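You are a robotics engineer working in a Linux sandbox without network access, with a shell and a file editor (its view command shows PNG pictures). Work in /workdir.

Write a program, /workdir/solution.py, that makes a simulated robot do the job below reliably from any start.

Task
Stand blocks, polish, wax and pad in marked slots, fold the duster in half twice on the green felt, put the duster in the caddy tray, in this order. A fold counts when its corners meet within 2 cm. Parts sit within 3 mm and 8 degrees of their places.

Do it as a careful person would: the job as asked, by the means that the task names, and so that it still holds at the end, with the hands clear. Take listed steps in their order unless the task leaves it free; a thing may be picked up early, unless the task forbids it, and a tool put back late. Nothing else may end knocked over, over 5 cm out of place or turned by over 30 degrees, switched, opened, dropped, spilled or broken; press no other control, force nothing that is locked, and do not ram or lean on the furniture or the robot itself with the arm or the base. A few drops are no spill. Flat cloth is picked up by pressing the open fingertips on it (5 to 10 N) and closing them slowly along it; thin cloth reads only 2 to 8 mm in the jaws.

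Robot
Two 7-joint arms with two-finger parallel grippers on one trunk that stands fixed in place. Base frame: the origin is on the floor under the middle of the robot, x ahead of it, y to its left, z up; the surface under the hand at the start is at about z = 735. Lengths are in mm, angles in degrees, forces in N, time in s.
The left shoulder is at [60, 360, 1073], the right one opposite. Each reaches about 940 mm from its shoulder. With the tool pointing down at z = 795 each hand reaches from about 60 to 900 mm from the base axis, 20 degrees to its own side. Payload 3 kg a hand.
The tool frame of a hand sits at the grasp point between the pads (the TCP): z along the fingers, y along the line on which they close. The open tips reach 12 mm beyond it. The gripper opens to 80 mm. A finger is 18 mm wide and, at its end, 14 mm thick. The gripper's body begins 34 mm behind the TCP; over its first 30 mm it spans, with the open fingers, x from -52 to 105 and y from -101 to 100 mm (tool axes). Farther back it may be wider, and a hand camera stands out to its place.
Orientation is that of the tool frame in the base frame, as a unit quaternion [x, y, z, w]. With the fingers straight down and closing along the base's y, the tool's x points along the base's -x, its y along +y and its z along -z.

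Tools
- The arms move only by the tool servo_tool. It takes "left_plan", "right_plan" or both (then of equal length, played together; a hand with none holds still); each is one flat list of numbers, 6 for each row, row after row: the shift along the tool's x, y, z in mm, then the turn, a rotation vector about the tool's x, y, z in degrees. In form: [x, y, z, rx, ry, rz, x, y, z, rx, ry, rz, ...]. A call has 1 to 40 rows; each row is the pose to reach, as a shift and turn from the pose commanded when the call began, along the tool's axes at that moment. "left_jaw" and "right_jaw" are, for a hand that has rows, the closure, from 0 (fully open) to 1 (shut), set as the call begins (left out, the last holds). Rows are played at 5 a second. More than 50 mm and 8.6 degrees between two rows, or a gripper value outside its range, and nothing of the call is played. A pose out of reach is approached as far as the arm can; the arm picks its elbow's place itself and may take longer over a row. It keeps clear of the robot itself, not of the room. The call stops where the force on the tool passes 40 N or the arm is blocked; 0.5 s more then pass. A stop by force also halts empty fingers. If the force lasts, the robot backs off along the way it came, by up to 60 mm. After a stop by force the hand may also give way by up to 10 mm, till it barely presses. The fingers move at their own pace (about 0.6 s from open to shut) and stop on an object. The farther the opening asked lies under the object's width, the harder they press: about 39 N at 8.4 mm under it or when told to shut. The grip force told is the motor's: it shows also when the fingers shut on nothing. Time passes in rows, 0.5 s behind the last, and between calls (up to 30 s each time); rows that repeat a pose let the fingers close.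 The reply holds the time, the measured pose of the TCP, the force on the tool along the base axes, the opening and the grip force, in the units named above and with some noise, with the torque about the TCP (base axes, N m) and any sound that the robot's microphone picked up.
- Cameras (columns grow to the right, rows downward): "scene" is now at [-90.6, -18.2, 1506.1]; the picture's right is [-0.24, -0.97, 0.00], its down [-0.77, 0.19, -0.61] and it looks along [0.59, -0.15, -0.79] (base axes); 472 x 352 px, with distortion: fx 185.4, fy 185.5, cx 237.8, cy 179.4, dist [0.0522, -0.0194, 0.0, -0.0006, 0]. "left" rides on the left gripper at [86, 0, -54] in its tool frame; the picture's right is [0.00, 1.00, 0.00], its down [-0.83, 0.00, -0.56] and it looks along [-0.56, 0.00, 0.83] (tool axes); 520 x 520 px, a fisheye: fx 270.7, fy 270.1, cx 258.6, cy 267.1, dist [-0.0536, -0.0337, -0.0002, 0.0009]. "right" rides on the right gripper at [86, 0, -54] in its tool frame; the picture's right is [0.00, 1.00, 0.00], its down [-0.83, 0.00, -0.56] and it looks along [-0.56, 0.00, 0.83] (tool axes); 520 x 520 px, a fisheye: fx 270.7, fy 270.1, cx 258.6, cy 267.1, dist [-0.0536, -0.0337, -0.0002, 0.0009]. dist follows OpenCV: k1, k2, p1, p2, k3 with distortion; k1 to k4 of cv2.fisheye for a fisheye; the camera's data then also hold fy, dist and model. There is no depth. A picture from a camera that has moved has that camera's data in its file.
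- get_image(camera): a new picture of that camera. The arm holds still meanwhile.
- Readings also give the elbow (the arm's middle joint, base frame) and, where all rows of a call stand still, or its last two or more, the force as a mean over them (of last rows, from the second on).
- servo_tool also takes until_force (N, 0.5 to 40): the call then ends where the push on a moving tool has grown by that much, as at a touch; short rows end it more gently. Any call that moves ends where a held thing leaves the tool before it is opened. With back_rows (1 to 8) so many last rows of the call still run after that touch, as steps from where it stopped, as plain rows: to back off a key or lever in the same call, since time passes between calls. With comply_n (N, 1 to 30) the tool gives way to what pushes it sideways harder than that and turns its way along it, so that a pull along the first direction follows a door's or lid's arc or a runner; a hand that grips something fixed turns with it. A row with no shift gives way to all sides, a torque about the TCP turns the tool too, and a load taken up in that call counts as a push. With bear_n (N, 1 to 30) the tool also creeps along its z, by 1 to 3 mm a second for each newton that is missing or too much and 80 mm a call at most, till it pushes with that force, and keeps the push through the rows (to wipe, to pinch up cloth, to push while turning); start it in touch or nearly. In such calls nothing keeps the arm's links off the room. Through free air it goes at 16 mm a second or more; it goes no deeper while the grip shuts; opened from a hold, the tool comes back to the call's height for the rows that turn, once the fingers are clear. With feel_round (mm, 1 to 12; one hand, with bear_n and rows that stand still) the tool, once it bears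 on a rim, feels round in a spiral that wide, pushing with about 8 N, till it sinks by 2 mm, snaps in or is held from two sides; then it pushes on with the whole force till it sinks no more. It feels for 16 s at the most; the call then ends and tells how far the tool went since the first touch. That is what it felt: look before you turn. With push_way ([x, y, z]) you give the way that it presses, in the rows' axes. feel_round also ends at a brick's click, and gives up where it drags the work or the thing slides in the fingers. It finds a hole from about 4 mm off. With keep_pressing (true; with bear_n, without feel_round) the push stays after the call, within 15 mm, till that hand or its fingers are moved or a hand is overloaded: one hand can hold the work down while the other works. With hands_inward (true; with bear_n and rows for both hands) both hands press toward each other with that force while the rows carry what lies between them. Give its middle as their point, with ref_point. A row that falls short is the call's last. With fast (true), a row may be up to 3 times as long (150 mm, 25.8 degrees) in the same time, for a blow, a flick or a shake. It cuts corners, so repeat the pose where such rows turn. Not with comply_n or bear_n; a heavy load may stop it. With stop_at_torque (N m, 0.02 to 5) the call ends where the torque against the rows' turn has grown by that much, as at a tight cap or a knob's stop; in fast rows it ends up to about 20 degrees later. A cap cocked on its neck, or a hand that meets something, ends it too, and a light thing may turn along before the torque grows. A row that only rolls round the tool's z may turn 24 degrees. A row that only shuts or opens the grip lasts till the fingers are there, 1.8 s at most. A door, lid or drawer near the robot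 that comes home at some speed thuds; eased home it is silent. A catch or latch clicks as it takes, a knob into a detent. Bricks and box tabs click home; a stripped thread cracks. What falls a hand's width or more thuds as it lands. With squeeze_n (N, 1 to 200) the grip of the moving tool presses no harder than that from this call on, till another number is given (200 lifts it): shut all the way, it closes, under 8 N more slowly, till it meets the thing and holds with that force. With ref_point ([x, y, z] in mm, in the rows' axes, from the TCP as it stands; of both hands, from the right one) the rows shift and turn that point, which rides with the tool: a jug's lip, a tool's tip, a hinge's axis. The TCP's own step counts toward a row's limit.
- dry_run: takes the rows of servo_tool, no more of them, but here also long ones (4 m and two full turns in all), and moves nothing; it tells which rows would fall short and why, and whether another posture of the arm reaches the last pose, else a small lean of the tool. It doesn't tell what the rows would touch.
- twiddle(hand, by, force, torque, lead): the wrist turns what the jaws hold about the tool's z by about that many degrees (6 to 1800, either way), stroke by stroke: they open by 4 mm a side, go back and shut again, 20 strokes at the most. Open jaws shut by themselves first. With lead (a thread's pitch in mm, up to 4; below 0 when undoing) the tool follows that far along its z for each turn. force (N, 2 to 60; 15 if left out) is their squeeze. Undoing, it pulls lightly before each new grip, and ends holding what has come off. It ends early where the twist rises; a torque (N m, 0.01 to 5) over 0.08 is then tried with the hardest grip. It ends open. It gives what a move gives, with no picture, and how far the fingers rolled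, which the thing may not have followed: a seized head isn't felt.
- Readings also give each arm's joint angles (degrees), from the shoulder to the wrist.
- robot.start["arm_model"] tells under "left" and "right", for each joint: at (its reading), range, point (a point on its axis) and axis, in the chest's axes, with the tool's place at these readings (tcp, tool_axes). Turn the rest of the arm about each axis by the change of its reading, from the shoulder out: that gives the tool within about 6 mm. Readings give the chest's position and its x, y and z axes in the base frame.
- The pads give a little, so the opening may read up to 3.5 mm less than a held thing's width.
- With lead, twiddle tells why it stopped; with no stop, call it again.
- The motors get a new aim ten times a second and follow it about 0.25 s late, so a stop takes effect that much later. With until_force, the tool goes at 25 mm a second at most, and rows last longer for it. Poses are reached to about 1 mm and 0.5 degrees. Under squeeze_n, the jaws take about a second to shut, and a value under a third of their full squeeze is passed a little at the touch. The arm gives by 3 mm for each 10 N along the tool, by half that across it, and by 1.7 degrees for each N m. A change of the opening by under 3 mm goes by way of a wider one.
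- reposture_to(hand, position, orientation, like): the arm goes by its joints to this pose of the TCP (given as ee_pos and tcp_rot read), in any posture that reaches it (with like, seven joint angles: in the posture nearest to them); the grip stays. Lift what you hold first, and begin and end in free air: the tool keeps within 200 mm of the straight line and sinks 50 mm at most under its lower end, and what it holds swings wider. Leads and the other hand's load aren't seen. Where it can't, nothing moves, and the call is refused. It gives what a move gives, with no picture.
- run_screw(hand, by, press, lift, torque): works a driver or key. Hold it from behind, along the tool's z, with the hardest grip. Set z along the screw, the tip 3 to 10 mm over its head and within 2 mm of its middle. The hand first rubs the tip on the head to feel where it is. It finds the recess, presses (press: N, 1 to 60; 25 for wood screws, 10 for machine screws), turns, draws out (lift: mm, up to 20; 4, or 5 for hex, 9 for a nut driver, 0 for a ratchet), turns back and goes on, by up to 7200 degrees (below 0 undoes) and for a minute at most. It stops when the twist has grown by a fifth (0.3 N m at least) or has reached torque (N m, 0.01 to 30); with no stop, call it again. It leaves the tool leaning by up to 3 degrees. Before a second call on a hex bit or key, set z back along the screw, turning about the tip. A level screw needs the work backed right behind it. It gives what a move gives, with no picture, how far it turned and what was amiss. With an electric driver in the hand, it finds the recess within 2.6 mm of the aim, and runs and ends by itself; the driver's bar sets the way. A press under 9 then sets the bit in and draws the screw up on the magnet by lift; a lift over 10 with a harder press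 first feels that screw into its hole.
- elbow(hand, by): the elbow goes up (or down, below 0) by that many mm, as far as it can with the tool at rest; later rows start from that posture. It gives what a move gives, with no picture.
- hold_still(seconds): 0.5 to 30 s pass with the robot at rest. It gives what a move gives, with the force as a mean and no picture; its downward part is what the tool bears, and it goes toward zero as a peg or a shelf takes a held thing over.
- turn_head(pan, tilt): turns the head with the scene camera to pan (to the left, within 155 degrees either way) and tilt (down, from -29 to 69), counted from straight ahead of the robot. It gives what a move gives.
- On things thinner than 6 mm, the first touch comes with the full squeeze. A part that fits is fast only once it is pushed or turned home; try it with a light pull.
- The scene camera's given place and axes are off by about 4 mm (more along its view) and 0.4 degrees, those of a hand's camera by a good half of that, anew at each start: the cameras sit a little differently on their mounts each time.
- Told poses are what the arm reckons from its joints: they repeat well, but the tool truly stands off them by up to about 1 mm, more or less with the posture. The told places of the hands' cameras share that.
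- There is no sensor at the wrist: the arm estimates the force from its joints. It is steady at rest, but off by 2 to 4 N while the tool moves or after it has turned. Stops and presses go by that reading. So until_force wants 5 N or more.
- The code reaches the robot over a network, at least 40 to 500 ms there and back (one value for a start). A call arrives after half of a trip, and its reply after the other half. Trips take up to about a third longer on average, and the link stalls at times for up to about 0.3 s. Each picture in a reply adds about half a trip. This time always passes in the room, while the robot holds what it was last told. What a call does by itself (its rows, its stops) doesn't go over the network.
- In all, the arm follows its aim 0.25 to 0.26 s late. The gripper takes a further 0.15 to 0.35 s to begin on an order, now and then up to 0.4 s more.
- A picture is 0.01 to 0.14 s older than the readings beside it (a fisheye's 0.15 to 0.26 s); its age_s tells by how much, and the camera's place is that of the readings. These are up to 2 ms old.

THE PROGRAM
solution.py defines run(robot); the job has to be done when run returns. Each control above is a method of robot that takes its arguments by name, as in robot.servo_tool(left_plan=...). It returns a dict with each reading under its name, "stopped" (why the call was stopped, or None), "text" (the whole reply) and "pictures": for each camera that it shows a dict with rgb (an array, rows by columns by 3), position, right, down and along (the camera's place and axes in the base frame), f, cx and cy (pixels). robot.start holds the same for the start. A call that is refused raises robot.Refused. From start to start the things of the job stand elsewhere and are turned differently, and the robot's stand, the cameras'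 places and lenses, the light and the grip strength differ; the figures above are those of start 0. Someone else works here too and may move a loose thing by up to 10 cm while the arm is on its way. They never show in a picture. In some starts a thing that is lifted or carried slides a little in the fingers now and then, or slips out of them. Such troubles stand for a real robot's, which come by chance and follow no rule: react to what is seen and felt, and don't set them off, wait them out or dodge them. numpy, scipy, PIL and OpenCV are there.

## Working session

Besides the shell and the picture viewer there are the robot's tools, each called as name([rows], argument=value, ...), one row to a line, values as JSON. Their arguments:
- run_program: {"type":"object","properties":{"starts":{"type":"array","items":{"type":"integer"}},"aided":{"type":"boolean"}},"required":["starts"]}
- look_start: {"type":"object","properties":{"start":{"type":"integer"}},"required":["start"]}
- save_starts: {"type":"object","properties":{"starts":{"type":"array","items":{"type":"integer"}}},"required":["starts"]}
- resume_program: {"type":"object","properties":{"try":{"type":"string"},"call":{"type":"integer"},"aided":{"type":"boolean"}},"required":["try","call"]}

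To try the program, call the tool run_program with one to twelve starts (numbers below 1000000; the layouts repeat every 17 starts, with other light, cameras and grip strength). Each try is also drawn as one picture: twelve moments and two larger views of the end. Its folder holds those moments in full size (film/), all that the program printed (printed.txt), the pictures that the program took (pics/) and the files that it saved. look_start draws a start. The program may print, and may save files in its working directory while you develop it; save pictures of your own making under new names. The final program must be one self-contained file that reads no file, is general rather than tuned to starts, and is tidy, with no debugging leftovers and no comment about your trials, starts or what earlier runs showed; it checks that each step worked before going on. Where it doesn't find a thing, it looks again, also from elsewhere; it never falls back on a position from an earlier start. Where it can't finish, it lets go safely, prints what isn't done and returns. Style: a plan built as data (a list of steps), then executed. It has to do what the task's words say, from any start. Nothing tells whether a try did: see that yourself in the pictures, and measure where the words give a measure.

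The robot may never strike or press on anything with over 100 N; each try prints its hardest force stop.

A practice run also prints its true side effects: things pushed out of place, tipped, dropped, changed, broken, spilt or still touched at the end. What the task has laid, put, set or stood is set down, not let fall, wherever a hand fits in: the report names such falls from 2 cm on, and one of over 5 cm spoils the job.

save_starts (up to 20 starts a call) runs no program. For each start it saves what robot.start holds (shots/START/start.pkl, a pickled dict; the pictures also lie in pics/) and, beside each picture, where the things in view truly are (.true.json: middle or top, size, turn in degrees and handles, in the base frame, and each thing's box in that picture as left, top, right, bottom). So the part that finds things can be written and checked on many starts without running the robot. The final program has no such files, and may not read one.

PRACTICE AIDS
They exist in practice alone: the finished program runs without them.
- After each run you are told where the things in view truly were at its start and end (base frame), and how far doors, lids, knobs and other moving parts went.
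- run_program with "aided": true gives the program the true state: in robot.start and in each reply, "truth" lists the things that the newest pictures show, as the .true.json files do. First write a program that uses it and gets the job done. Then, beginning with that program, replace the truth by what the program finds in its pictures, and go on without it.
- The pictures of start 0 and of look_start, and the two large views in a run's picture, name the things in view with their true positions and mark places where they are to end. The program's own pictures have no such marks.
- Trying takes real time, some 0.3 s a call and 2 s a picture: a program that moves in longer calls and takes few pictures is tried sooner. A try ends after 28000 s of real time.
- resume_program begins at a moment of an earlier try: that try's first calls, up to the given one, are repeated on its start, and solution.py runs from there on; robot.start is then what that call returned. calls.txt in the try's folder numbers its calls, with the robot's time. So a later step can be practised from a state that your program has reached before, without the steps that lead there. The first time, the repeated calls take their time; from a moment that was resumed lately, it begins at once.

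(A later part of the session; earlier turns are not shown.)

```bash
cd /workdir; cat dev/src/60_outline.py dev/src/65_duster.py dev/src/90_plan.py
```

```text
# ---------------------------------------------------------------- seeing the duster

DUSTER_SIDE = 290.0


def fit_line(points):
    """A point and the direction, from the first towards the last, of the line that most of the points lie on."""
    weights = np.ones(len(points))
    for scale in (12.0, 6.0, 3.0, 2.0, 2.0):
        middle = np.average(points, 0, weights)
        along = np.linalg.svd((points - middle) * np.sqrt(weights)[:, None], full_matrices=False)[2][0]
        weights = 1 / (1 + ((points - middle) @ across(along) / scale) ** 2) ** 2
    return middle, along * np.sign(along @ (points[-1] - points[0]))


def crossing(first, second):
    (start, along), (other, other_along) = first, second
    return start + along * ((other - start) @ across(other_along)) / (along @ across(other_along) + 1e-9)


@dataclass
class Corner:
    tip: np.ndarray
    inward: np.ndarray
    angle: float
    sharpness: float  # 1 where two straight edges meet in a point

    @property
    def likeness(self):
        """How much it looks like one of the cloth's own corners, from 0 to 1."""
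        return self.sharpness * ramp(self.angle, 135, 100) * ramp(self.angle, -10, 80)

    def inside(self, depth):
        return self.tip + self.inward * depth


class Outline:
    """The duster's outline on the table, from pictures taken above it."""
    CELL = 2.0

    def __init__(self, views, spots, hidden_by=()):
        self.origin = spots[0, 0, :2]
        yellow, warmth = np.full((2, *spots.shape[:2]), np.inf)
        for view in views:
            pixels = view.project(spots)
            unseen = np.where(sample(view.clear_of(hidden_by), pixels) > 0.9, 0.0, np.inf)
            yellow = np.minimum(yellow, sample(view.colour("yellow"), pixels) + unseen)
            warmth = np.minimum(warmth, sample(view.rgb @ np.float32((1, 0, -1)), pixels) + unseen)
        seen = np.isfinite(yellow)
        self.shade = sample(views[-1].tones[..., 0], views[-1].project(spots))
        self.warmth = np.where(seen, warmth, 0.0).astype(np.float32)
        patches, _ = ndimage.label(ndimage.binary_opening(seen & (yellow > 0.5)))
        self.mask = ndimage.binary_fill_holes(patches == 1 + np.bincount(patches.ravel(), minlength=2)[1:].argmax())
        self.points = spots[self.mask][:, :2]
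        self.share = len(self.points) * (self.CELL / DUSTER_SIDE) ** 2
        self.is_whole = self.share > 0.1 and (ndimage.binary_dilation(self.mask, iterations=2) & ~seen).sum() < 25

    @cached_property
    def rim(self):
        """Points round the outline, anticlockwise and 2 mm apart, where the colour is halfway to the ground's."""
        def evened(ring):
            ring = ndimage.gaussian_filter1d(ring, 1.0, axis=0, mode="wrap")
            along = np.r_[0.0, np.cumsum(norm(np.diff(ring, axis=0)))]
            return np.column_stack([np.interp(np.arange(0, along[-1], 2.0), along, values) for values in ring.T])

        contours, _ = cv2.findContours(self.mask.astype(np.uint8), cv2.RETR_EXTERNAL, cv2.CHAIN_APPROX_NONE)
        rim = evened(self.origin + contours[0][:, 0, ::-1] * self.CELL)
        inward = across(unit(np.roll(rim, -3, 0) - np.roll(rim, 3, 0)))
        cuts = self.read(self.warmth, rim[:, None] + np.arange(-5.5, 6.0)[:, None] * inward[:, None])
        ground, cloth = cuts[:, :1], cuts[:, -1:]
        shifts = np.where(cloth[:, 0] > ground[:, 0] + 20, 6.0 - ramp(cuts, ground, cloth + 1e-3).sum(1), 0.0)
        return evened(rim + shifts[:, None] * inward)

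    def read(self, plan, points):
        return sample(plan, ((np.asarray(points)[..., :2] - self.origin) / self.CELL)[..., ::-1])

    @cached_property
    def depths(self):
        inside, outside = (ndimage.distance_transform_edt(mask) for mask in (self.mask, ~self.mask))
        return ((inside - outside) * self.CELL).astype(np.float32)

    def depth(self, points):
        """How far inside the outline the points lie; below 0 outside it."""
        return self.read(self.depths, points)

    @cached_property
    def creases(self):
        """How sharply the shade changes at each spot of the cloth, from 0 to 1."""
        steepness = ndimage.gaussian_gradient_magnitude(self.shade, 0.8) / self.CELL
        return (ramp(steepness, 0.004, 0.03) * (self.depths > 6)).astype(np.float32)

    def corner_at(self, index):
        edges = [fit_line(np.take(self.rim, index + side * np.arange(4, 24), 0, mode="wrap")) for side in (1, -1)]
        (_, ahead), (_, behind) = edges
        angle, point = (heading(behind) - heading(ahead)) % 360, crossing(*edges)
        blunt = norm(point - self.rim[index]) * np.sin(np.radians(angle / 2))
        return Corner(point if blunt < 4.0 else self.rim[index], way(heading(ahead) + angle / 2), angle, ramp(blunt, 11, 3))

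    @cached_property
    def corners(self):
        def angles(reach):
            ahead, behind = (np.roll(self.rim, side * reach, 0) - self.rim for side in (-1, 1))
            return np.degrees(np.arctan2((across(ahead) * behind).sum(1), (ahead * behind).sum(1))) % 360

        blunt = (angles(7) + angles(20)) / 2
        tips = (blunt == ndimage.minimum_filter1d(blunt, 25, mode="wrap")) & (blunt < 148)
        return [self.corner_at(index) for index in np.flatnonzero(tips | (blunt == blunt.min()))]

    def quad(self, facing):
        """The four corners that span the largest area, anticlockwise from the side that looks most towards facing."""
        def area(corners):
            tips = np.array([corner.tip for corner in corners])
            return (across(tips) * np.roll(tips, -1, 0)).sum()

        corners = max(itertools.combinations_with_replacement(self.corners, 4), key=area)
        first = max(range(4), key=lambda i: across(unit(corners[i].tip - corners[i - 3].tip)) @ way(facing))
        return corners[first:] + corners[:first]

    def on_rim(self, point):
        """The point, moved square to the outline till it lies on it."""
        nearest = norm(self.rim - point).argmin()
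        middle, along = fit_line(np.take(self.rim, nearest + np.arange(-14, 15), 0, mode="wrap"))
        return middle + along * ((point - middle) @ along)

    def is_straight(self, start, end, within=13.0):
        return abs(self.depth(np.linspace(start, end, 30))).max() < within

    def near_sides(self):
        """The left and the right corner of each straight side that faces the robot and may be an edge of the cloth."""
        shortest = np.interp(self.share, (0.33, 0.36, 0.55, 0.65), (400, 205, 205, 170))
        return [(left, right) for left, right in itertools.permutations(self.corners, 2)
                if shortest < norm(right.tip - left.tip) < 315 and -125 < heading(right.tip - left.tip) < -25
                and self.is_straight(left.tip, right.tip, 28.0)
                and self.depth([(left.tip + right.tip) / 2 + 70 * across(unit(right.tip - left.tip))])[0] > 10]

    @cached_property
    def near_edge(self):
        return self.quad(180)[:2]

    def rung(self, distance):
        """The points of the left and the right side that lie so far from the corners of the near edge."""
        ends = []
        for corner, onward in zip(self.near_edge, (-1, 1)):
            side = np.roll(self.rim, -norm(self.rim - corner.tip).argmin(), 0)[::onward]
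            point = side[(norm(side - corner.tip) > distance).argmax()]
            ends.append(corner.tip + unit(point - corner.tip) * distance)
        return np.array(ends)

    @property
    def is_flat(self):
        """Whether the cloth lies open, but for a narrow hem at its far edge."""
        left, right = self.near_edge
        widths = [norm(np.subtract(*self.rung(distance))) for distance in (20, 80, 145, 190, 232)]
        return (self.share > 0.76 and min(left.likeness, right.likeness) > 0.6 and self.is_straight(left.tip, right.tip)
                and all(abs(width - DUSTER_SIDE) < 11 for width in widths))

    def is_rectangle(self, facing, width, depth):
        """Whether it has four straight sides with lengths within these ranges: across facing, and along it."""
        tips = [corner.tip for corner in self.quad(facing)]
        return all(self.is_straight(tips[i], tips[i - 3]) and low < norm(tips[i] - tips[i - 3]) < high
                   for i, (low, high) in enumerate((width, depth, width, depth)))
# ---------------------------------------------------------------- folding the duster

class Folder:
    """Spreads the duster on the felt, folds it and puts it away.

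    For a fold, both hands lift the cloth by its middle line, so that the halves hang level, and lay it down again.
    """
    HALF = DUSTER_SIDE / 2
    FIRST_FOLD, SECOND_FOLD = 55.0, -35.0  # where each fold is laid to face, so that the arms have room for the next step

    def __init__(self, arms, bench):
        self.arms, self.bench, self.hands = arms, bench, ClothHands(arms, bench)
        self.misses = []

    def spot(self, x, y):
        return self.bench.felt((x, y, 0.0))[:2]

    def stand_by(self, hand):
        goal = tool_pose((420, 470 * SIDE[hand] - 80, TABLE_Z + 250))
        if not self.arms.is_at(hand, goal):
            self.arms.travel({hand: goal})
            self.arms.ease(hand, goal)

    def outline(self, views):
        bench = self.bench
        spots = bench.ground(bench.felt.place[:2] + grid(np.arange(-300, 400, 2), np.arange(-520, 460, 2)))
        return Outline(views, spots + 2 * UP, bench.clouds().values())

    def look(self):
        """The duster's outline, seen from further places while it isn't seen whole."""
        bench, views = self.bench, []
        for hand, eye in (("right", (-10, 20, 340)), ("left", (90, 230, 320)), ("right", (20, -260, 330))):
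            self.stand_by(OTHER[hand])
            self.arms.ease(hand)
            views.append(bench.view_from(hand, bench.felt, eye, pitch=12.0))
            outline = self.outline(views)
            if outline.is_whole and norm(outline.points.mean(0) - self.spot(*eye[:2])) < 220:
                break
        if outline.share < 0.05:
            raise StepFailed("the duster is nowhere to be seen")
        return outline

    def spread(self):
        """Lays the duster out by the corners of an edge till it lies flat. Where none shows, it is hung out first."""
        passes = 0
        for _ in range(18):
            outline = self.look()
            if outline.is_flat:
                return
            tools = self.best_of(self.edge_pinches(outline)) if passes < 3 else {}
            passes = passes + 1 if tools else 0
            if not tools:
                self.hang_out(outline)
            elif self.take(tools):
                self.stretch_out()
        raise StepFailed("the duster would not lie flat")

    def hang_out(self, outline):
        """Hung up by its rim and laid down, the cloth trails a corner. Stretched by that, it trails an edge."""
        bench, tools = self.bench, self.best_of(self.rim_pinches(outline))
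        for hand in tools:
            self.stand_by(OTHER[hand])
        if not self.take(tools):
            return
        trail = self.draw_out()
        for holder in self.hands.holders():
            outline = self.outline([bench.view_from(OTHER[holder], bench.felt, (-70, 25 - 70 * SIDE[holder], 330))])
            if outline.share > 0.1 and self.take(self.best_of(self.corner_pinches(outline, holder, trail))):
                self.stretch_out(slant=-25.0)
            else:
                self.set_down()

    def edge_pinches(self, outline):
        """Merits and tools for both hands: the ends of a near side."""
        for corners in outline.near_sides():
            side = corners[1].tip - corners[0].tip
            left, right = (self.end_pinch(outline, hand, corner.tip, unit(side)) for hand, corner in zip(HANDS, corners))
            merit = sum(corner.likeness for corner in corners) - abs(norm(side) - DUSTER_SIDE) / 40 - 2 * unit(side)[1]
            if left and right and norm(left["left"].place - right["right"].place) > 135:
                yield merit, left | right

    def end_pinch(self, outline, hand, tip, along):
        """The hand's tool at its end of a side, as far out as it has room and both fingers find cloth."""
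        inset = grid(np.arange(28, 82, 4), np.arange(4, 54, 4)).reshape(-1, 2)
        spots = tip + inset @ [along * SIDE[hand], across(along)]
        outer, inner = (outline.depth(spots + side * across(along)) for side in (-27, 27))
        costs = inset[:, 0] + 4 * abs(outer - 5) + 4 * np.maximum(5 - inner, 0) + 20 * self.missed(spots)
        return self.best_of((-cost, {hand: hand_pair(spot, 0.0, 0.0, heading(along))[hand]})
                            for spot, cost in zip(spots, costs) if cost < 110)

    def rim_pinches(self, outline):
        """Merits and tools for one hand: smooth places of the rim."""
        rim = outline.rim
        for point, along in zip(rim[::4], unit(np.roll(rim, -14, 0) - np.roll(rim, 14, 0))[::4]):
            tool = tool_pose(at(point + 19 * across(along), 0.0), wrap(heading(along) + 90, 180))
            patch = tool(at(grid(np.arange(-15, 16, 5), np.arange(-35, 36, 5)), 0.0))
            merit = (min(outline.depth(patch[3]).min(), 10) / 10 - 4 * outline.read(outline.creases, patch).mean()
                     - point[0] / 150 - self.missed(tool.place[:2]))
            yield from ((merit, {"left": tool}), (merit - 0.5, {"right": tool}))

    def corner_pinches(self, outline, holder, trail):
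        """Merits and tools for the free hand: corners that trail, about a side's length from the holder or more."""
        for corner, depth in itertools.product(outline.corners, (40.0, 50.0, 60.0, 70.0)):
            place = corner.inside(depth)
            to_holder = self.arms.pose(holder).place[:2] - place
            tool = tool_pose(at(place, 0.0), heading(to_holder))
            overhang = -min(*outline.depth(tool([(0, -30, 0), (0, 30, 0)])), 0.0)
            cost = 0.4 * abs(norm(to_holder) - 230) + 0.5 * depth + 2.5 * overhang - corner.tip @ trail
            if norm(to_holder) > 165:
                yield corner.likeness - cost / 40 - self.missed(place), {OTHER[holder]: tool}

    def missed(self, places):
        """How often a pinch has missed at about these places."""
        return sum(norm(places - miss) < 9.0 for miss in self.misses)

    def best_of(self, choices):
        """The tools of the highest merit that have room."""
        return next((tools for _, tools in sorted(choices, key=lambda choice: -choice[0])
                     if all(self.hands.has_room(hand, tool) for hand, tool in tools.items())), {})

    def take(self, tools):
        """Pinches up the cloth. Tells whether that worked; if not, the hands are lifted off."""
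        if not tools or self.hands.pinch(tools):
            return bool(tools)
        self.misses += [tool.place[:2] for hand, tool in tools.items() if not self.hands.holds(hand)]
        self.hands.release(list(tools))
        return False

    def stretch_out(self, slant=0.0):
        """Lays the cloth down taut between both hands; aslant, if they hold it across rather than by an edge."""
        hands = self.hands
        middle, gap, axis = hands.span()
        if (hands.carry(hand_pair(middle, FELT_Z + 150, gap, axis))
                and hands.carry(hand_pair(self.spot(-150, 25), FELT_Z + 310, gap), 20.0)):
            gap = hands.tauten()
            end, drop, towards = ((self.spot(155, 25), 270.0, 0.0) if gap < 0.9 * DUSTER_SIDE else
                                  (self.spot(125, 32), 240.0, slant))
            if hands.lay(lambda far, z: hand_pair(end + (far - drop - 35) * way(towards), z, gap, towards - 90), drop):
                hands.release(HANDS, 30 * way(towards))
                return
        self.set_down()

    def draw_out(self):
        """Hangs up the cloth by the hand that holds it and lays it out long. Gives the way that it trails."""
        arms, hands = self.arms, self.hands
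        hand = hands.holders()[0]
        start, towards = (((470.0, self.spot(0, -65)[1]), 90.0) if hand == "left" else (self.spot(-150, 150), -43.0))

        def tools_at(distance, z):
            return {hand: tool_pose(at(start + distance * way(towards), z), towards + 180)}

        lifted = arms.pose(hand).at_height(max(arms.pose(hand).place[2], FELT_Z + 260))
        if not (hands.carry({hand: lifted}, 20.0) and hands.carry(tools_at(0, FELT_Z + 410), 25.0)
                and hands.lay(tools_at, 375.0)):
            hands.release([hand])
        return -way(towards)

    def back_off(self, hand):
        """Takes an empty hand straight away from the other one, then to its own side."""
        _, gap, axis = self.hands.span()
        if gap < 260:
            self.arms.move({hand: self.arms.pose(hand).shifted(at(way(axis), 0.0) * SIDE[hand] * (gap - 260))})
        self.stand_by(hand)

    def set_down(self):
        """Lays the cloth down if a hand holds it, and lets go."""
        for hand in self.hands.holders()[:1]:
            if self.arms.pose(hand).place[2] > FELT_Z + 32:
                self.hands.release([OTHER[hand]])
                self.back_off(OTHER[hand])
                self.draw_out()
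        self.hands.release(HANDS)
        self.back_off("left")

    def hang_and_lay(self, gap, facing, pitch=0.0):
        """Lifts the cloth by the line between the hands and lays it down doubled. Tells whether they kept hold."""
        hands = self.hands

        def tools_at(distance, z):
            return hand_pair(self.spot(0, 15) + (distance - 105) * way(facing), z, gap, facing - 90, pitch)

        middle, _, axis = hands.span()
        if not (hands.carry(hand_pair(middle, FELT_Z + 120, gap, axis, pitch))
                and hands.carry(tools_at(0, FELT_Z + 185)) and hands.lay(tools_at, self.HALF)):
            return False
        hands.release(HANDS, 35 * way(facing))
        self.back_off("left")
        return True

    def fold_once(self):
        outline = self.look()
        if not outline.is_flat:
            raise StepFailed("the duster no longer lies flat")
        left, right = map(outline.on_rim, outline.rung(self.HALF))
        gap = norm(right - left) - 17.0
        tools = hand_pair((left + right) / 2, 0.0, gap, heading(right - left))
        if not (self.hands.pinch(tools) and self.hang_and_lay(gap + 4.0, self.FIRST_FOLD)):
            raise StepFailed("the hands did not keep hold of the duster")
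        if not self.look().is_rectangle(self.FIRST_FOLD, (275, 310), (135, 156)):
            raise StepFailed("the corners of the first fold do not meet")

    def fold_twice(self):
        """Drawn along by the middle of its fold, the cloth rises in a ridge of both layers, for the other hand to take."""
        hands, outline = self.hands, self.look()
        tips = np.array([corner.tip for corner in outline.quad(self.FIRST_FOLD)])
        outward = -across(unit(tips[1] + tips[2] - tips[0] - tips[3]))
        fold, gap, pitch = outline.on_rim(tips.mean(0) + outward * self.HALF / 2), 122.0, -12.0

        def tool(hand, drawn):
            return hand_pair(fold + outward * (drawn - 11.0 - gap / 2), FELT_Z + 27, gap, heading(-outward), pitch)[hand]

        self.stand_by("right")
        if not (hands.pinch({"left": tool("left", 0)})
                and all(hands.carry({"left": tool("left", drawn)}, 8.0) for drawn in (0, 36))
                and hands.clamp("right", tool("right", 36), 8.0)
                and self.hang_and_lay(gap + 2.0, self.SECOND_FOLD, pitch)):
            raise StepFailed("the hands did not keep hold of the duster")
        if not self.is_quartered(self.look()):
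            raise StepFailed("the corners of the second fold do not meet")

    def is_quartered(self, outline):
        return outline.is_rectangle(self.SECOND_FOLD, (125, 162), (125, 162))

    def look_into_tray(self):
        self.stand_by("left")
        view = self.bench.view_from("right", self.bench.caddy, (10, 0, 260), pitch=10.0)
        self.bench.track_caddy(view)
        return self.outline([view])

    def put_away(self):
        """Takes the duster by its raised fold and draws it, low, over the rim into the tray."""
        hands = self.hands
        self.look_into_tray()
        outline, tray = self.look(), self.bench.caddy @ Pose(Caddy.TRAY, np.eye(3))
        first, second = (corner.tip for corner in outline.quad(self.SECOND_FOLD)[:2])
        fold, yaw = outline.on_rim((first + second) / 2), heading(second - first)

        def tool(beyond, z=0.0):
            return tool_pose(at(fold + beyond * way(yaw - 90), z), yaw)

        if hands.reach({"right": tool(0)}, 6.0):
            for beyond, width, gap in ((-8.5, 22, 6), (-11.5, 14, 7), (-14.5, 5, 8)):
                self.arms.move({"right": hands.hovering(tool(beyond), gap)}, 10.0, width)
        route = [tool(10, FELT_Z + 48), *(tray @ tool_pose((0, y, z)) for y, z in ((170, 59), (60, 59), (-10, 44), (-65, 21)))]
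        if hands.shut(["right"]) and all(hands.carry({"right": pose}, 14.0) for pose in route):
            hands.release(["right"], -20 * tray.axes[:2, 1])
        else:
            self.set_down()
        outline = self.look_into_tray()
        inside = (abs(tray.inverse(at(outline.points, 0.0))[:, :2]) < Caddy.TRAY_SIZE / 2).all()
        if not (outline.share > 0.2 and inside and self.is_quartered(outline)):
            raise StepFailed("the duster does not lie folded in the tray")
# ---------------------------------------------------------------- the plan

@dataclass
class Step:
    name: str
    action: Callable[[], None]  # checks its own result and raises StepFailed where that is amiss
    back: int = 0               # how many steps before it have to be done again after it has failed


def build_plan(bench, stander, folder):
    return [
        Step("find the felt and the caddy", bench.find_furniture),
        Step("stand the sanding blocks in their slots", partial(stander.stand, BLOCKS)),
        *(Step(f"stand the {part.name} in its slot", partial(stander.stand, [part])) for part in (POLISH, WAX, PAD)),
        Step("spread the duster on the felt", folder.spread),
        Step("fold the duster in half", folder.fold_once, back=1),
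        Step("fold the duster in half again", folder.fold_twice, back=2),
        Step("put the duster in the tray", folder.put_away, back=3),
    ]


def execute(plan, recover, retries=6):
    """Does the steps in their order, going back after a failure. Gives the steps that are left undone."""
    index = 0
    while index < len(plan) and retries >= 0:
        step = plan[index]
        try:
            step.action()
            print(f"Done: {step.name}.")
            index += 1
        except StepFailed as failure:
            print(f"Failed to {step.name}: {failure}.")
            recover()
            index, retries = index - step.back, retries - 1
    return plan[index:]


def run(robot):
    arms = Arms(robot)
    bench = Bench(arms)
    folder = Folder(arms, bench)
    for step in execute(build_plan(bench, Stander(arms, bench), folder), folder.set_down):
        print(f"Not done: {step.name}.")
    arms.park(*HANDS)
```

```bash
cd /workdir; cat dev/x_e4_roll.py; echo ------; cat dev/x_e.py; echo ------; cat dev/x_c.py; echo -----; cat dev/dbg.py; echo ----; cat dev/tail.py
```

```text
def fold1(f):
    H=f.hands; o=f.look()
    left,right=map(o.on_rim,o.rung(f.HALF)); gap=norm(right-left)-17
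    if not H.pinch(hand_pair((left+right)/2,0,gap,heading(right-left))): return False
    gap+=4; middle,_,axis=H.span()
    T=lambda d,z:hand_pair(f.spot(105-d,15),z,gap)
    H.carry(hand_pair(middle,FELT_Z+120,gap,axis)); H.carry(T(0,FELT_Z+185)); return H.lay(T,f.HALF)
def vf(f,tag):
    f.arms.look('right'); dl(tag)
def fold2(f):
    H,a=f.hands,f.arms; mid,gap,axis=H.span(); R=gap/2; phis,hs,slack,step,stops=PAR
    H.release(['left'],35*way(180)); f.stand_by('left')
    def T(phi):
        h=np.interp(phi,phis,hs); r=np.sqrt(R*R-h*h)-slack*ramp(phi,0,30)*ramp(phi,185,150)
        return tool_pose(at(mid[:2]+r*way(axis+phi),FELT_Z+19+h),axis+180+phi*160/180)
    for p0,p1 in zip((0,*stops),(*stops,180)):
        a.follow({'right':[T(p) for p in np.linspace(p0,p1,int(np.ceil((p1-p0)/step))+1)[1:]]},**(dict(fast=True) if step>9 else {})); vf(f,'phi%d'%p1)
    H.release(['right'],35*way(180)); return True
PAR=(0,8,25,60,110,160,180),(0,25,45,45,35,22,4),6,26,(25,)
def run(robot):
    arms,b,f=setup(robot,(464,-60),[0.206, 0.777, -1.511, -0.072, 0.09, 0.065])
    (robot.start['time']>470 or fold1(f)) and fold2(f) and f.look()
------
def put(f):
    H,a=f.hands,f.arms; o=f.look(); tray=f.bench.caddy@Pose(Caddy.TRAY,np.eye(3))
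    first,second=(c.tip for c in o.quad(-90)[:2]); fold,yaw=o.on_rim((first+second)/2),heading(second-first)
    tool=lambda b,z=0.0: tool_pose(at(fold+b*way(yaw-90),z),yaw); _S['see']='right'; _log(fold,yaw)
    H.reach({'right':tool(0)},6.0); _see(f,'down')
    for b,w,g in ((-8.5,22,6),(-11.5,14,7),(-14.5,5,8)):
        a.move({'right':H.hovering(tool(b),g)},10.0,w)
        if w==14: _see(f,'w14')
    if not H.shut(['right']): return
    for i,p in enumerate([tool(10,FELT_Z+48),*(tray@tool_pose((0,y,z)) for y,z in ((170,59),(60,59),(-10,44),(-65,21)))]):
        H.carry({'right':p},14.0)
        if i in (1,4): _see(f,'p%d'%i)
    H.release(['right'],-20*tray.axes[:2,1]); f.look_into_tray()
def run(robot):
    arms,b,f=setup(robot,(464,-56),[0.206, 0.777, -1.511, -0.072, 0.09, 0.065]); put(f)
------
# cloth tracing and experiment helpers
def D(): return _S['truth']['duster']
def OC(): return np.array(D()['own_corners'],float)
def dl(tag):
    if 'duster' not in _S['truth']: return _log(tag)
    d=D(); c=OC(); _log(tag,'open',d['lies_open'],'top',d['top_z'],str(c.astype(int).tolist()).replace(' ',''),' '.join('%d%d:%d'%(j,i,norm(c[i]-c[j])) for i in range(4) for j in range(i)))
def F(arms,h): return np.array(arms.readings[h+'_contact_force'])
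def jaws(arms,hs=HANDS): return [(arms.opening(h),arms.readings[h+'_grip_force']) for h in hs]
def setup(robot,felt=(514,-106),err=(3.552, 0.589, -1.928, -0.099, 0.0, 0.281)):
    arms=Arms(robot); b=Bench(arms); _S['arms']=arms
    b.felt=Pose(at(felt,FELT_Z),np.eye(3)); b.caddy=Pose(at(np.add(felt,(28,-330)),Caddy.TOP_Z),np.eye(3))
    b.slots=dict(zip([p.name for p in PARTS],Caddy.SLOTS+[h for h,_ in Caddy.HOLES])); b.poses={p:b.seat(p) for p in PARTS}
    arms.mount_error["right"]=np.array(err)
    return arms,b,Folder(arms,b)
_flook=Folder.outline
def overview(self,*a,**k):
    o=_flook(self,*a,**k); dl('look %.2f'%o.share)
    if o.share>.1:
        t=np.array([c.tip for c in o.quad(180)])
        _log('  ',' '.join('(%d,%d)a%d/%.1f'%(*c.tip,c.angle,c.likeness) for c in o.corners),'sides',norm(t-np.roll(t,-1,0)).round(),[(a.tip.astype(int),b.tip.astype(int)) for a,b in o.near_sides()],'FLAT' if o.is_flat else '')
    return o
Folder.outline=overview
def _t2(cls,name,after):
    f=getattr(cls,name)
    def g(self,*a,**k):
        r=f(self,*a,**k); _log(name,_fmt(r),after(self,*a)); return r
    setattr(cls,name,g)
_t2(ClothHands,'shut',lambda s,t,*a:(jaws(s.arms,t),[s.arms.pose(h).place.round() for h in t]))
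_t2(ClothHands,'tauten',lambda s,*a:jaws(s.arms))
_t2(ClothHands,'lay',lambda s,*a:jaws(s.arms))
_t2(Bench,'measure_caddy',lambda s:('ERR',s.felt.place[:2].round().tolist(),s.arms.mount_error['right'].round(3).tolist()))
_print=print
def print(*a,**k):
    if k: return _print(*a,**k)
    _log('>>',*a)
    if not str(a[0]).startswith('Done'): _print(*a)
def _see(f,t):
    if _S.get('see'): f.arms.look(_S['see']); dl(t); _log('    ',jaws(f.arms),[float(f.arms.pose(h).place[2]) for h in HANDS])
_t2(ClothHands,'reach',lambda s,t,*a:[F(s.arms,h) for h in t])
_look0=Folder.look
def _guard(self,*a):
    if self.arms.readings['time']-_S.setdefault('t0',self.arms.readings['time'])>_S.get('limit',560): raise TimeoutError('cloth time limit')
    return _look0(self,*a)
Folder.look=_guard

def _watch(name):
    f=getattr(Folder,name)
    def g(self,*a,**k):
        _S['see']='right'
        try: return f(self,*a,**k)
        finally: _S['see']=None
    setattr(Folder,name,g)
_watch('fold_twice'); _watch('put_away')
def _after(name):
    f=getattr(ClothHands,name)
    def g(self,*a,**k):
        r=f(self,*a,**k)
        if _S.get('see'):
            _S['see']='right' if self.arms.pose('right').place[2]<950 else 'left'; _see(self,'after '+name)
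        return r
    setattr(ClothHands,name,g)
for _n in ('shut',): _after(_n)
-----

# ---- development only
import pickle as _pk, time as _tm, sys as _sys
np.set_printoptions(suppress=True, precision=1, linewidth=200)
_T0 = _tm.time(); _S = dict(n=0, calls=0, truth={}, arms=None)
def _log(*a):
    print('[%d %.0fs w%.0f]' % (_S['calls'], _S['arms'].readings['time'] if _S['arms'] else 0, _tm.time() - _T0), *a, file=_LOG); _LOG.flush()
_LOG = open('log.txt', 'w')
def _note(rep):
    _S['calls'] += 1
    for t in rep.get('truth') or []: _S['truth'][t['name']] = t
def _look(self, camera):
    rep = self.robot.get_image(camera=camera); _note(rep); _S['arms'] = self
    who = _sys._getframe(1).f_code.co_name
    d = {k: v for k, v in self.readings.items() if k not in ('pictures', 'arm_model', 'text')}; d.update(rep)
    if camera in HANDS: d['fix'] = self.mount_error[camera]
    _pk.dump(d, open('p%03d_%s_%s.pkl' % (_S['calls'], camera, who.strip('<>')), 'wb'))
    return self.view(camera, rep)
Arms.look = _look
def _servo(self, **order):
    rep = self.robot.servo_tool(**order); _note(rep); _S['arms'] = self
    self.readings.update(rep)
    extra = [l for l in rep['text'].split('\n') if any(w in l for w in ('sound', 'heard', 'short', 'felt', 'slid')) and not l.startswith('stopped')]
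    if rep['stopped'] or extra:
        hs = [h for h in HANDS if h + '_plan' in order]
        _log('   stop:', (rep['stopped'] or '').split('; the commanded')[0].replace('the force on the tool changed by as much as was asked', 'touch').replace('the held thing left the tool','LEFT').replace('stopped in ',''), [e[:200] for e in extra], *['%s %.1f/%.0fN' % (self.pose(h).place.round(), self.opening(h), self.readings[h+'_grip_force']) for h in hs], *([np.round(self.readings[h+'_joint angles']).astype(int) for h in HANDS] if 'as was asked' not in (rep['stopped'] or '') else []))
    return rep['stopped']
Arms.servo = _servo
def _fmt(v):
    if isinstance(v, Part): return v.name
    if isinstance(v, Pose): return 'P(%s %s)' % (v.place, turn_vector(v.axes))
    if isinstance(v, Grasp): i = v.hold.inverse; return 'G(%s w%.0f %s foot %s up %s)' % (v.hand, v.width, v.final, i.place, np.degrees(i.axes[:2, 2]))
    if isinstance(v, View): return 'V'
    if isinstance(v, (tuple, list)): return '(' + ', '.join(map(_fmt, v[:8])) + ')'
    if isinstance(v, dict): return '{' + ', '.join('%s: %s' % (_fmt(a), _fmt(b)) for a, b in v.items()) + '}'
    if isinstance(v, np.ndarray): return str(v).replace('\n', '') if v.size < 14 else 'arr'
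    if isinstance(v, float): return '%.2f' % v
    return str(v)[:200]
def _tr(part):
    t = next((t for n, t in _S['truth'].items() if part.name.split()[0] in n.split() and 'foot_top_z' in t), None)
    return t and 'TRUE %s yaw %s tilt %s' % (t['centre'], t['yaw'], t['tilt'])
def _trace(cls, name, after=None):
    f = getattr(cls, name)
    def g(self, *a, **k):
        r = f(self, *a, **k)
        if name in ('unwind', 'can_reach'): _S['calls'] += 1
        try: _log(name, _fmt(a), '->', _fmt(r), after(self, *a) if after else '')
        except Exception as e: _log(name, 'tracer', repr(e))
        return r
    setattr(cls, name, g)
_pp = lambda s, p, *a: '%s %s' % (_fmt(s.poses.get(p)), _tr(p))
_trace(Arms, 'unwind', lambda s, h, *a: s.readings[h + '_joint angles'])
_trace(Bench, 'measure_caddy', lambda s: _fmt((s.felt, s.caddy, s.arms.mount_error['right'])))
for _n in ('search', 'recheck', 'check_seated', 'tell_ends'): _trace(Bench, _n, _pp)
_trace(Bench, 'survey')
_trace(Arms, 'can_reach')
_trace(Bench, 'track_caddy', lambda s, *a: _fmt(s.caddy))
for _n in ('pick', 'measure_hold', 'try_slot', 'set_aside', 'carry'): _trace(Stander, _n, lambda s, p, *a: _tr(p))

----
_run = run
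def run(robot):
    import traceback
    try: _run(robot)
    except Exception as e:
        _log(traceback.format_exc()); print('CRASH', repr(e)[:200], traceback.extract_tb(e.__traceback__)[-1][1:3])
```

```bash
cd /workdir; cat dev/src/50_bench.py dev/src/30_caddy.py; cat dev/show.sh dev/cl.py dev/sm.py
```

```text
# ---------------------------------------------------------------- what is where

FOUND, SURE = 0.25, 0.42  # the likeness from which a part counts as seen, and as seen for certain


class Relief:
    """The heights of all that stands on the table, on a grid of spots."""
    CELL = 4.0

    def __init__(self, spots, clouds):
        self.origin, self.ground, self.top = spots[0, 0, :2], spots[..., 2], spots[..., 2].copy()
        for cloud in clouds:
            np.maximum.at(self.top, self.cells(cloud), cloud[:, 2])

    def cells(self, points, every=1):
        cells = np.clip((points[..., :2] - self.origin) / self.CELL + 0.5, 0, np.subtract(self.top.shape, 1))
        return tuple(np.moveaxis(cells.astype(int) // every, -1, 0))

    def widened(self, margin):
        return cv2.dilate(self.top, cv2.getStructuringElement(cv2.MORPH_ELLIPSE, (2 * int(margin / self.CELL) + 1,) * 2))

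    def depth_within(self, points):
        """How far inside the hull of the points each spot lies."""
        mask = np.zeros(self.top.shape, np.uint8)
        cv2.fillConvexPoly(mask, cv2.convexHull(np.column_stack(self.cells(points)[::-1]).astype(np.int32)), 1)
        return ndimage.distance_transform_edt(mask) * self.CELL

    def route(self, start, end, step, floor, pits):
        """Points, a step apart, of a short way within the hull of the floor that keeps off tall things and pits."""
        inside = self.depth_within(np.vstack([floor[:, :2], start[:2] + 45 * way(np.arange(0, 360, 45))]))
        cost = (1 + 5 * ramp(inside, 60, 0) + 50 * (inside == 0) + 4 * sum(self.depth_within(pit) > 0 for pit in pits)
                + sum(self.widened(margin) - self.ground for margin in (20, 32, 44, 56)) / 30)[::3, ::3]
        moves = list(itertools.product((-1, 0, 1), repeat=2))
        left = np.full(cost.shape, np.inf)
        left[self.cells(end, 3)] = 0.0
        for _ in range(sum(cost.shape)):
            left[1:-1, 1:-1] = np.min([np.roll(left, m, (0, 1)) + cost * np.hypot(*m) for m in moves], 0)[1:-1, 1:-1]
        cells = [np.array(self.cells(start, 3))]
        while 0 < left[tuple(cells[-1])] < np.inf:
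            cells.append(min(cells[-1] + moves, key=lambda cell: left[tuple(cell)]))
        points = np.vstack([start[:2], self.origin + (np.array(cells)[1:-1] * 3 + 1) * self.CELL, end[:2]])
        for _ in range(4):
            points[1:-1] = (points[:-2] + points[1:-1] + points[2:]) / 3
        along = np.r_[0.0, np.cumsum(norm(np.diff(points, axis=0)))]
        marks = np.linspace(0, along[-1], int(along[-1] / step) + 2)
        return np.column_stack([np.interp(marks, along, coordinate) for coordinate in points.T])


class Bench:
    """Where the felt, the caddy and the parts are, as last seen."""

    def __init__(self, arms):
        self.arms = arms
        self.felt = self.caddy = None
        self.slots = {}
        self.poses = {}
        self.unseen = set()
        self.ends_known = set()
        self.duster = np.zeros((0, 3))

    def find_furniture(self):
        """Finds the felt and the caddy, and measures the right camera's mounting against the caddy."""
        arms = self.arms
        views = [arms.view(camera, arms.robot.start) for camera in arms.robot.start["pictures"]]
        for x, y in ((None, None), (330, 330), (480, 200), (380, 520)):
            if x:
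                arms.travel({hand: camera_pose((x, y * SIDE[hand], TABLE_Z + 430), 0, 15) for hand in HANDS})
                views = [arms.look(camera) for camera in ("scene", *HANDS)]
            self.felt, self.caddy = find_felt(views), Caddy.find(views)
            if self.felt and self.caddy and self.measure_caddy():
                return
        raise StepFailed("the felt and the caddy were not both found")

    def measure_caddy(self):
        arms = self.arms
        arms.make_room_for("right")
        views = [self.view_from("right", self.caddy, eye, yaw, pitch) for eye, yaw, pitch in
                 (((-130, 0, 190), 0, 20), ((-80, 70, 160), -70, 0), ((-80, -70, 160), 80, 0))]
        pose, mount_error, support = Caddy.calibrate(views, Caddy.find(views) or self.caddy)
        if support < 0.6:
            return False
        self.caddy, arms.mount_error["right"] = pose, mount_error
        self.slots = Caddy.read_labels(views, pose, PARTS)
        return True

    def view_from(self, hand, frame, eye, yaw=0.0, pitch=15.0):
        """A picture from a place given in a frame on the table."""
        self.arms.travel({hand: frame @ camera_pose(eye, yaw, pitch)}, FULLY_OPEN)
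        return self.arms.look(hand)

    def ground(self, points):
        """The points, brought to the height of what lies under them: table, felt, caddy or tray."""
        on_felt, on_caddy = (frame.inverse(at(points, 0.0))[..., :2] for frame in (self.felt, self.caddy))
        return at(points, np.select(
            [(abs(on_caddy - Caddy.TRAY[:2]) < Caddy.TRAY_SIZE / 2).all(-1), (abs(on_caddy) < Caddy.SIZE / 2).all(-1),
             (abs(on_felt) < FELT_SIDE / 2).all(-1)], [Caddy.TOP_Z + Caddy.TRAY[2], Caddy.TOP_Z, FELT_Z], TABLE_Z))

    def spots(self, middle, half_x, half_y):
        return self.ground(middle[:2] + grid(np.arange(-half_x, half_x, 4), np.arange(-half_y, half_y, 4)))

    def seat(self, part):
        """The pose of the part when it stands in its slot."""
        return self.caddy @ Pose(at(self.slots[part.name], -Caddy.SLOT_DEPTH), np.eye(3))

    def is_seated(self, part):
        pose = self.poses.get(part)
        return bool(pose) and pose.tilt < 6 and norm(pose.place - self.seat(part).place) < 5.0

    def clouds(self, but=None):
        return {part: pose(part.skin) for part, pose in self.poses.items() if part is not but}

    def relief(self):
        spots = self.spots(self.felt.place, 420, 640)
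        tray = self.caddy(at(Caddy.TRAY[:2] + grid(*(np.arange(-half, half, 3) for half in Caddy.TRAY_SIZE / 2)), 0.0))
        return Relief(spots, [*self.clouds().values(), self.duster + 30 * UP, tray.reshape(-1, 3)])

    def route(self, relief, start, end, step):
        floor = np.vstack([self.felt(rectangle_edges(0.0, FELT_SIDE)[:, :3]),
                           self.caddy(rectangle_edges(0.0, Caddy.SIZE)[:, :3])])
        pits = [self.caddy(at(middle + 32 * way(np.arange(0, 360, 45)), 0.0)) for middle in self.slots.values()]
        return relief.route(start, end, step, floor, pits)

    def fits(self, hand, tool, opening):
        """Whether the hand can be there: within reach, off the ground, and with the wrist over the table."""
        if not in_reach(hand, tool) or self.felt.inverse(tool((0, 0, -310)))[0] > 320:
            return False
        points = tool(hand_points(opening))
        return (points - self.ground(points))[:, 2].min() > 2.0

    def clear_for(self, view, part, place):
        """Where the picture isn't taken up by other parts that are nearer than the place."""
        far = norm((place - view.eye.place)[:2])
        return view.clear_of(cloud for cloud in self.clouds(but=part).values()
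                             if norm((cloud.mean(0) - view.eye.place)[:2]) < far and norm(cloud.mean(0) - place) < 150)

    def survey(self):
        """Looks over the table for all loose parts, from further places while one isn't seen."""
        rounds = [[("left", (-150, 290, 290)), ("left", (20, 220, 290)), ("right", (-90, 40, 280))],
                  [("right", (-110, -300, 290)), ("right", (10, -130, 260))],
                  [("right", (40, 100, 210)), ("left", (-180, 170, 210)), ("left", (-30, 360, 210))]]
        missing = [part for part in PARTS if not self.is_seated(part)]
        spots, views = self.spots(self.felt.place, 360, 520), []
        for part in missing:
            self.poses.pop(part, None)
        for stations in rounds:
            for hand, eye in stations:
                self.arms.make_room_for(hand)
                views.append(self.view_from(hand, self.felt, eye))
            for rests, part in itertools.product((1, None), missing):
                if part not in self.poses:
                    self.search(part, views, spots, rests, 0.5 if rests else FOUND if stations is rounds[-1] else SURE)
            self.unseen = set(PARTS) - set(self.poses)
            if not self.unseen:
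                break
        self.duster = duster_cloud(views, spots, self.clouds().values())

    def search(self, part, views, spots, rests=None, enough=SURE):
        """Looks for a part in the pictures and notes its pose. With rests=1, only for one that is upright."""
        pose, score = part.search(views, [view.clear for view in views], spots, part.rests[:rests])
        clears = [self.clear_for(view, part, pose.place) for view in views]
        score = max(score, part.agreement(views, clears, pose))
        if not rests and 0.1 < score < 0.5:
            leaning, leaning_score = part.lean(views, clears, pose)
            if leaning_score > 1.25 * score and abs(wrap(leaning.tilt, 90)) > 6:
                pose, score = leaning, leaning_score
        crowded = any(norm((cloud - pose(part.skin).mean(0))).min() < 8 for cloud in self.clouds(but=part).values())
        if score > enough and not crowded:
            self.poses[part] = pose
            self.ends_known.discard(part)

    def tell_ends(self, block):
        """Looks at an end of a fallen block, to learn which of the two is its printed top."""
        pose = self.poses[block]
        ways = [pose, pose @ Pose(block.height * UP, turn((0, 180, 0)))]
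        looks = [(hand, camera_pose(at(way_up(150 * UP), TRAVEL_Z + 65), yaw, 12.0), i)
                 for hand in HANDS for i, way_up in enumerate(ways)
                 for yaw in heading(-way_up.axes[:, 2]) + np.array([-50, 0, 50])]
        hand, tool, i = min(looks, key=lambda look: 1000 * (not in_reach(*look[:2])) + abs(stretch(*look[:2]) - 480)
                            + abs(yaw_of(*look[:2])))
        self.arms.make_room_for(hand)
        self.arms.travel({hand: tool}, FULLY_OPEN)
        view = self.arms.look(hand)
        seen, _ = block.fit([view], [self.clear_for(view, block, pose.place)], ways[i], (5, 5, 0, 0, 0, 6))
        self.poses[block] = ways[i if block.shows_print(view, seen) else 1 - i]
        self.ends_known.add(block)

    def recheck(self, part, view):
        """Corrects a loose part's pose from a close picture, or forgets it if the part is not about there."""
        pose = self.poses.pop(part)
        clears = [self.clear_for(view, part, pose.place)]
        pose, _ = part.fit([view], clears, pose, (5, 5, 0, 0, 0, 6), reaches=(12, 8, 5, 3))
        pose, support = part.fit([view], clears, pose, (2, 2, 0.5, 1, 1, 2), reaches=(4, 2.5))
        if support > 0.5 and part.agreement([view], clears, pose) > FOUND:
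            self.poses[part] = pose
        else:
            self.search(part, [view], self.spots(pose.place, 130, 130))

    def recheck_around(self, target, view):
        """Rechecks a part and those of its loose neighbours that the picture shows well."""
        middle = self.poses[target].place
        for part, pose in list(self.poses.items()):
            near = norm(pose.place - middle) < 130 and not self.is_seated(part)
            if part is target or near and sample(self.clear_for(view, part, pose.place),
                                                 view.project(pose(part.skin))).mean() > 0.9:
                self.recheck(part, view)

    def track_caddy(self, view, held=()):
        """Corrects the caddy's pose, and that of the parts in it, from a picture. Tells whether it was seen."""
        seated = [part for part in PARTS if self.is_seated(part)]
        hidden_by = [cloud[cloud[:, 2] > Caddy.TOP_Z - 4] for part, cloud in self.clouds().items() if part in seated]
        pose, support = Caddy.track(view, self.caddy, [*hidden_by, *held])
        if support < 0.6:
            pose, support = Caddy.track(view, Caddy.find([view]) or self.caddy, held)
            support *= 1 + 0.07 * len(seated)
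        if support < 0.6:
            return False
        self.caddy = pose
        self.poses.update({part: self.seat(part) for part in seated})
        return True

    def check_seated(self, part, view):
        """Looks whether the part stands at the bottom of its slot, and notes it if so."""
        self.poses[part] = self.seat(part)
        self.track_caddy(view)
        seat = self.poses.pop(part)
        sunk = view.silhouette(seat(part.skin[part.skin[:, 2] > Caddy.SLOT_DEPTH + 3]))
        clears = [self.clear_for(view, part, seat.place) * cv2.dilate(sunk, np.ones((9, 9), np.uint8))]
        pose, _ = part.fit([view], clears, seat, (1, 1, 3, 1, 1, 1))
        if norm(pose.place - seat.place) < 4.0 and part.agreement([view], clears, pose) > FOUND:
            self.poses[part] = seat


def duster_cloud(views, spots, parts):
    """Points of the duster: where all pictures that see a point show yellow, away from the parts."""
    points = at(spots[::2, ::2].reshape(-1, 3), TABLE_Z + 12)
    for view in views:
        pixels = view.project(points)
        points = points[sample(view.colour("yellow"), pixels) + 0.5 > sample(view.clear, pixels)]
    points = points[sum(sample(view.clear, view.project(points)) for view in views) > 1.5]
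    for cloud in parts:
        points = points[norm((points - cloud.mean(0))[:, :2]) > 28]
    return np.vstack([points, points + 25 * UP])
# ---------------------------------------------------------------- the caddy

class Caddy:
    """The caddy's shape. Its frame lies in the middle of its top, with x from the slots towards the tray."""
    SIZE = np.array([396.0, 240.0])
    TOP_Z = TABLE_Z + 34.0
    SLOT_DEPTH = 26.0
    SLOT_SIZE = np.array([51.1, 21.1])
    SLOTS = [np.array([-150.5, y]) for y in (94.0, 47.0, 0.0, -47.0, -94.0)]
    HOLES = [(np.array([-71.4, y]), radius) for y, radius in ((78.0, 18.5), (0.0, 22.5), (-78.0, 20.5))]
    LABELS = ([(slot - (37.0, 0.0), np.array([15.0, 40.7])) for slot in SLOTS]
              + [(hole - (34.0, 0.0), np.array([15.7, 50.6])) for hole, _ in HOLES])
    TRAY = np.array([84.0, 0.0, -28.0])
    TRAY_SIZE = np.array([216.0, 228.0])
    RIMS = np.vstack([rectangle_edges(slot, size, 3.0) for slot, size in zip(SLOTS, itertools.repeat(SLOT_SIZE))]
                     + [circle_edge(*hole) for hole in HOLES])
    EDGES = np.vstack([RIMS] + [rectangle_edges(*label) + (0, 0, 0.6, 0, 0, 0) for label in LABELS])

    @classmethod
    def pattern(cls, points):
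        off = (abs(points) - cls.SIZE / 2).max(-1)
        plan = 1.0 * (off < 0) - 1.0 * ((off >= 0) & (off < 20))
        for middle, size in cls.LABELS + [(slot, cls.SLOT_SIZE) for slot in cls.SLOTS]:
            plan[(abs(points - middle) < size / 2).all(-1)] = -1.0
        for middle, radius in cls.HOLES:
            plan[norm(points - middle) < radius] = -1.0
        return plan

    @classmethod
    def find(cls, views):
        """The caddy's rough pose, or None."""
        def lit_wood(view):
            value = view.hsv[2]
            lit = ramp(value / (cv2.blur(value, (41, 41)) + 1e-3), 0.6, 0.85)
            return (2 * view.colour("wood") * lit - 1).astype(np.float32)

        pose, score = match_plan(views, cls.TOP_Z, lit_wood, cls.pattern, range(-180, 180, 3))
        return pose if score > 0.25 else None

    @classmethod
    def snap(cls, view, pose, clear):
        """The pose near a given one that best lays the slots on the picture's dark patches."""
        rims, out = cls.RIMS[::3, :3], at(-across(cls.RIMS[::3, 3:]), 0.0)
        shifts = at(grid(*[np.arange(-21, 22, 2.0)] * 2).reshape(-1, 2), 0.0)
        brightness = np.ascontiguousarray(view.tones[..., 0])
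        guesses = []
        for yaw in np.arange(-7.5, 7.6, 1.5):
            turned = Pose(pose.place, spin(yaw) @ pose.axes)
            outer, inner = (view.project(turned(rims + side * out) + shifts[:, None]) for side in (2.5, -2.5))
            contrast = np.clip(sample(brightness, outer) - sample(brightness, inner), -0.5, 0.5)
            scores = (contrast * sample(clear, inner)).sum(1)
            guesses.append((scores.max(), turned.shifted(shifts[scores.argmax()])))
        return max(guesses, key=lambda guess: guess[0])[1]

    @classmethod
    def sighting(cls, view, pose, clear, pixels_of):
        pixels, normals = edge_pixels(view, pose, cls.EDGES[:, :3], cls.EDGES[:, 3:])
        seen = sample(clear, pixels) > 0.99
        is_rim = np.arange(len(cls.EDGES)) < len(cls.RIMS)
        return view, lambda change: pixels_of(view, change, cls.EDGES[seen, :3]), normals[seen], is_rim[seen]

    @classmethod
    def track(cls, view, pose, hidden_by=()):
        """The caddy's exact pose near a given one, and the share of its edges that were found."""
        def refined(guess):
            def pixels_of(_, change, points):
                return view.project(guess.nudged(change)(points))

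            change, support = fit_edges(lambda c: [cls.sighting(view, guess.nudged(c), clear, pixels_of)],
                                        (5, 5, 0.7, 0.15, 0.15, 2), (7, 4, 2.5))
            return guess.nudged(change), support

        clear = view.clear_of(hidden_by)
        level = Pose(at(pose.place, cls.TOP_Z), spin(heading(pose.axes[:, 0])))
        fits = [refined(level)]
        if fits[0][1] < 0.7:
            fits.append(refined(cls.snap(view, level, clear)))
        return max(fits, key=lambda fit: fit[1])

    @classmethod
    def calibrate(cls, views, pose):
        """From several views of one hand: the caddy's pose, how that camera sits off its mount, and the support."""
        def pixels_of(view, change, points):
            return view.project(pose.nudged(change[:6])(points), view.remounted(change[6:]))

        def sightings(change):
            for view in views:
                view.eye = view.remounted(change[6:])
            return [cls.sighting(view, pose.nudged(change[:6]), view.clear, pixels_of) for view in views]

        pose = cls.snap(views[0], pose, views[0].clear)
        change, support = fit_edges(sightings, (8, 8, 0, 0, 0, 3, 1, 1, 3, 0.1, 0.1, 0.1), (12, 10, 6, 3, 2.5))
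        return pose.nudged(change[:6]), change[6:], support

    @classmethod
    def read_labels(cls, views, pose, parts):
        """Pairs each part with the slot or hole whose label has the part's colour. Gives their middles by name."""
        middles = cls.SLOTS + [hole for hole, _ in cls.HOLES]
        spots = grid(np.linspace(-0.4, 0.4, 7), np.linspace(-0.45, 0.45, 19))
        suits = np.zeros((len(parts), len(middles)))
        for (i, part), (j, (middle, size)) in itertools.product(enumerate(parts), enumerate(cls.LABELS)):
            if isinstance(part, Block) == (j < len(cls.SLOTS)):
                points = pose(at(middle + spots * size, 0.0))
                suits[i, j] = 1 + np.mean([sample(view.colour(part.colour), view.project(points)) for view in views])
        return {parts[i].name: middles[j] for i, j in zip(*linear_sum_assignment(-suits))}
#!/bin/bash
# show.sh RUN [px] [cols]: log + montage
cd /workdir/runs/$1*; date +%T; cut -c1-220 log.txt | grep -v "touch \[\]\|)a[0-9]" | sed -E 's/ [0-9]+s w[0-9]+\]/]/; s/array//g'
python3 - "${2:-340}" "${3:-4}" "${HALF:-190}" p*.pkl <<'P'
import sys; sys.path.insert(0,'/workdir/dev')
from lib import *
px,cols,half=map(int,sys.argv[1:4]); save('/tmp/m.png',tile([thumb(f,px,half) for f in sys.argv[4:]],cols))
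P
tail -1 calls.txt
#!/usr/bin/env python3
"""cl.py RUN [px] [max per start] [starts..]: one row of cloth looks for each start"""
import sys,glob,os,re; sys.path.insert(0,'/workdir/dev')
from lib import *
px=int(sys.argv[2]) if len(sys.argv)>2 else 150; n=int(sys.argv[3]) if len(sys.argv)>3 else 9; ims=[]
for d in sorted(glob.glob('/workdir/runs/%s_*'%sys.argv[1]),key=lambda d:int(d.split('start')[1])):
    s=d.split('start')[1]
    if sys.argv[4:] and s not in sys.argv[4:]: continue
    L=[l for l in open(d+'/log.txt') if re.search(r'\] (look |shut|lay)',l)]
    ns=[int(l[1:].split()[0]) for l,m in zip(L,L[1:]+['']) if '] look' in l and '] look' not in m]
    row=[thumb(glob.glob(d+'/p%03d_*'%k)[0],px,215,'%s:%d'%(s,k)) for k in ns]
    ims+=row+[np.zeros((px,px,3),np.uint8)]*(-len(row)%n)
save('/tmp/m.png',tile(ims,n))
#!/usr/bin/env python3
"""sm.py RUN: short summary of each start"""
import sys,glob,re
for d in sorted(glob.glob('/workdir/runs/%s_*'%sys.argv[1]),key=lambda d:int(d.split('start')[1])):
    L=open(d+'/log.txt').read().split('\n'); out=[]; last=''; sides=''; cloth=False
    for l in L:
        m=re.match(r'\[(\d+) (\d+)s w(\d+)\] (.*)',l)
        if not m: continue
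        n,t,w,x=m.groups()
        if x.startswith('look'): cloth=True; last=' '.join(re.findall(r'\d\d:(\d+)',x))
        if 'sides' in x: sides=re.sub(r'[. ]+',' ',x.split('sides')[1].split(']')[0].strip(' ['))
        if x.startswith('shut'): out.append('j'+'/'.join(re.findall(r'\(([\d.]+), [\d.]+\)',x)))
        if x.startswith('tauten'): out.append('t%d'%float(x.split()[1]))
        if x.startswith('lay False'): out.append('LAYFAIL')
        if 'stop:' in x and 'touch' not in x:
            out.append(('slip' if 'LEFT' in x else 'meet' if 'would meet' in x else 'reach' if 'out of reach' in x else 'FORCE' if 'force' in x else 'stop')+'@'+n)
        if x.startswith('>> Done'):
            k=x.split()
            if 'fold' in x or 'tray' in x: out.append('%s@%s<%s|%s>'%('F2' if 'again' in x else 'F1' if 'fold' in x else 'TRAY',n,last,sides))
            elif 'pad' in x: out.append('PARTS@%s(%ss)'%(n,t))
            elif 'spread' in x: out.append('FLAT@'+n)
        elif x.startswith('>>'): out.append('!@%s %s<%s|%s>'%(n,x[3:].split(':')[-1][:50],last,sides))
        if 'Traceback' in x: out.append('CRASH@'+n)
    print(d.split('/')[-1],'%ss w%s:'%(t,w),' '.join(out))
```

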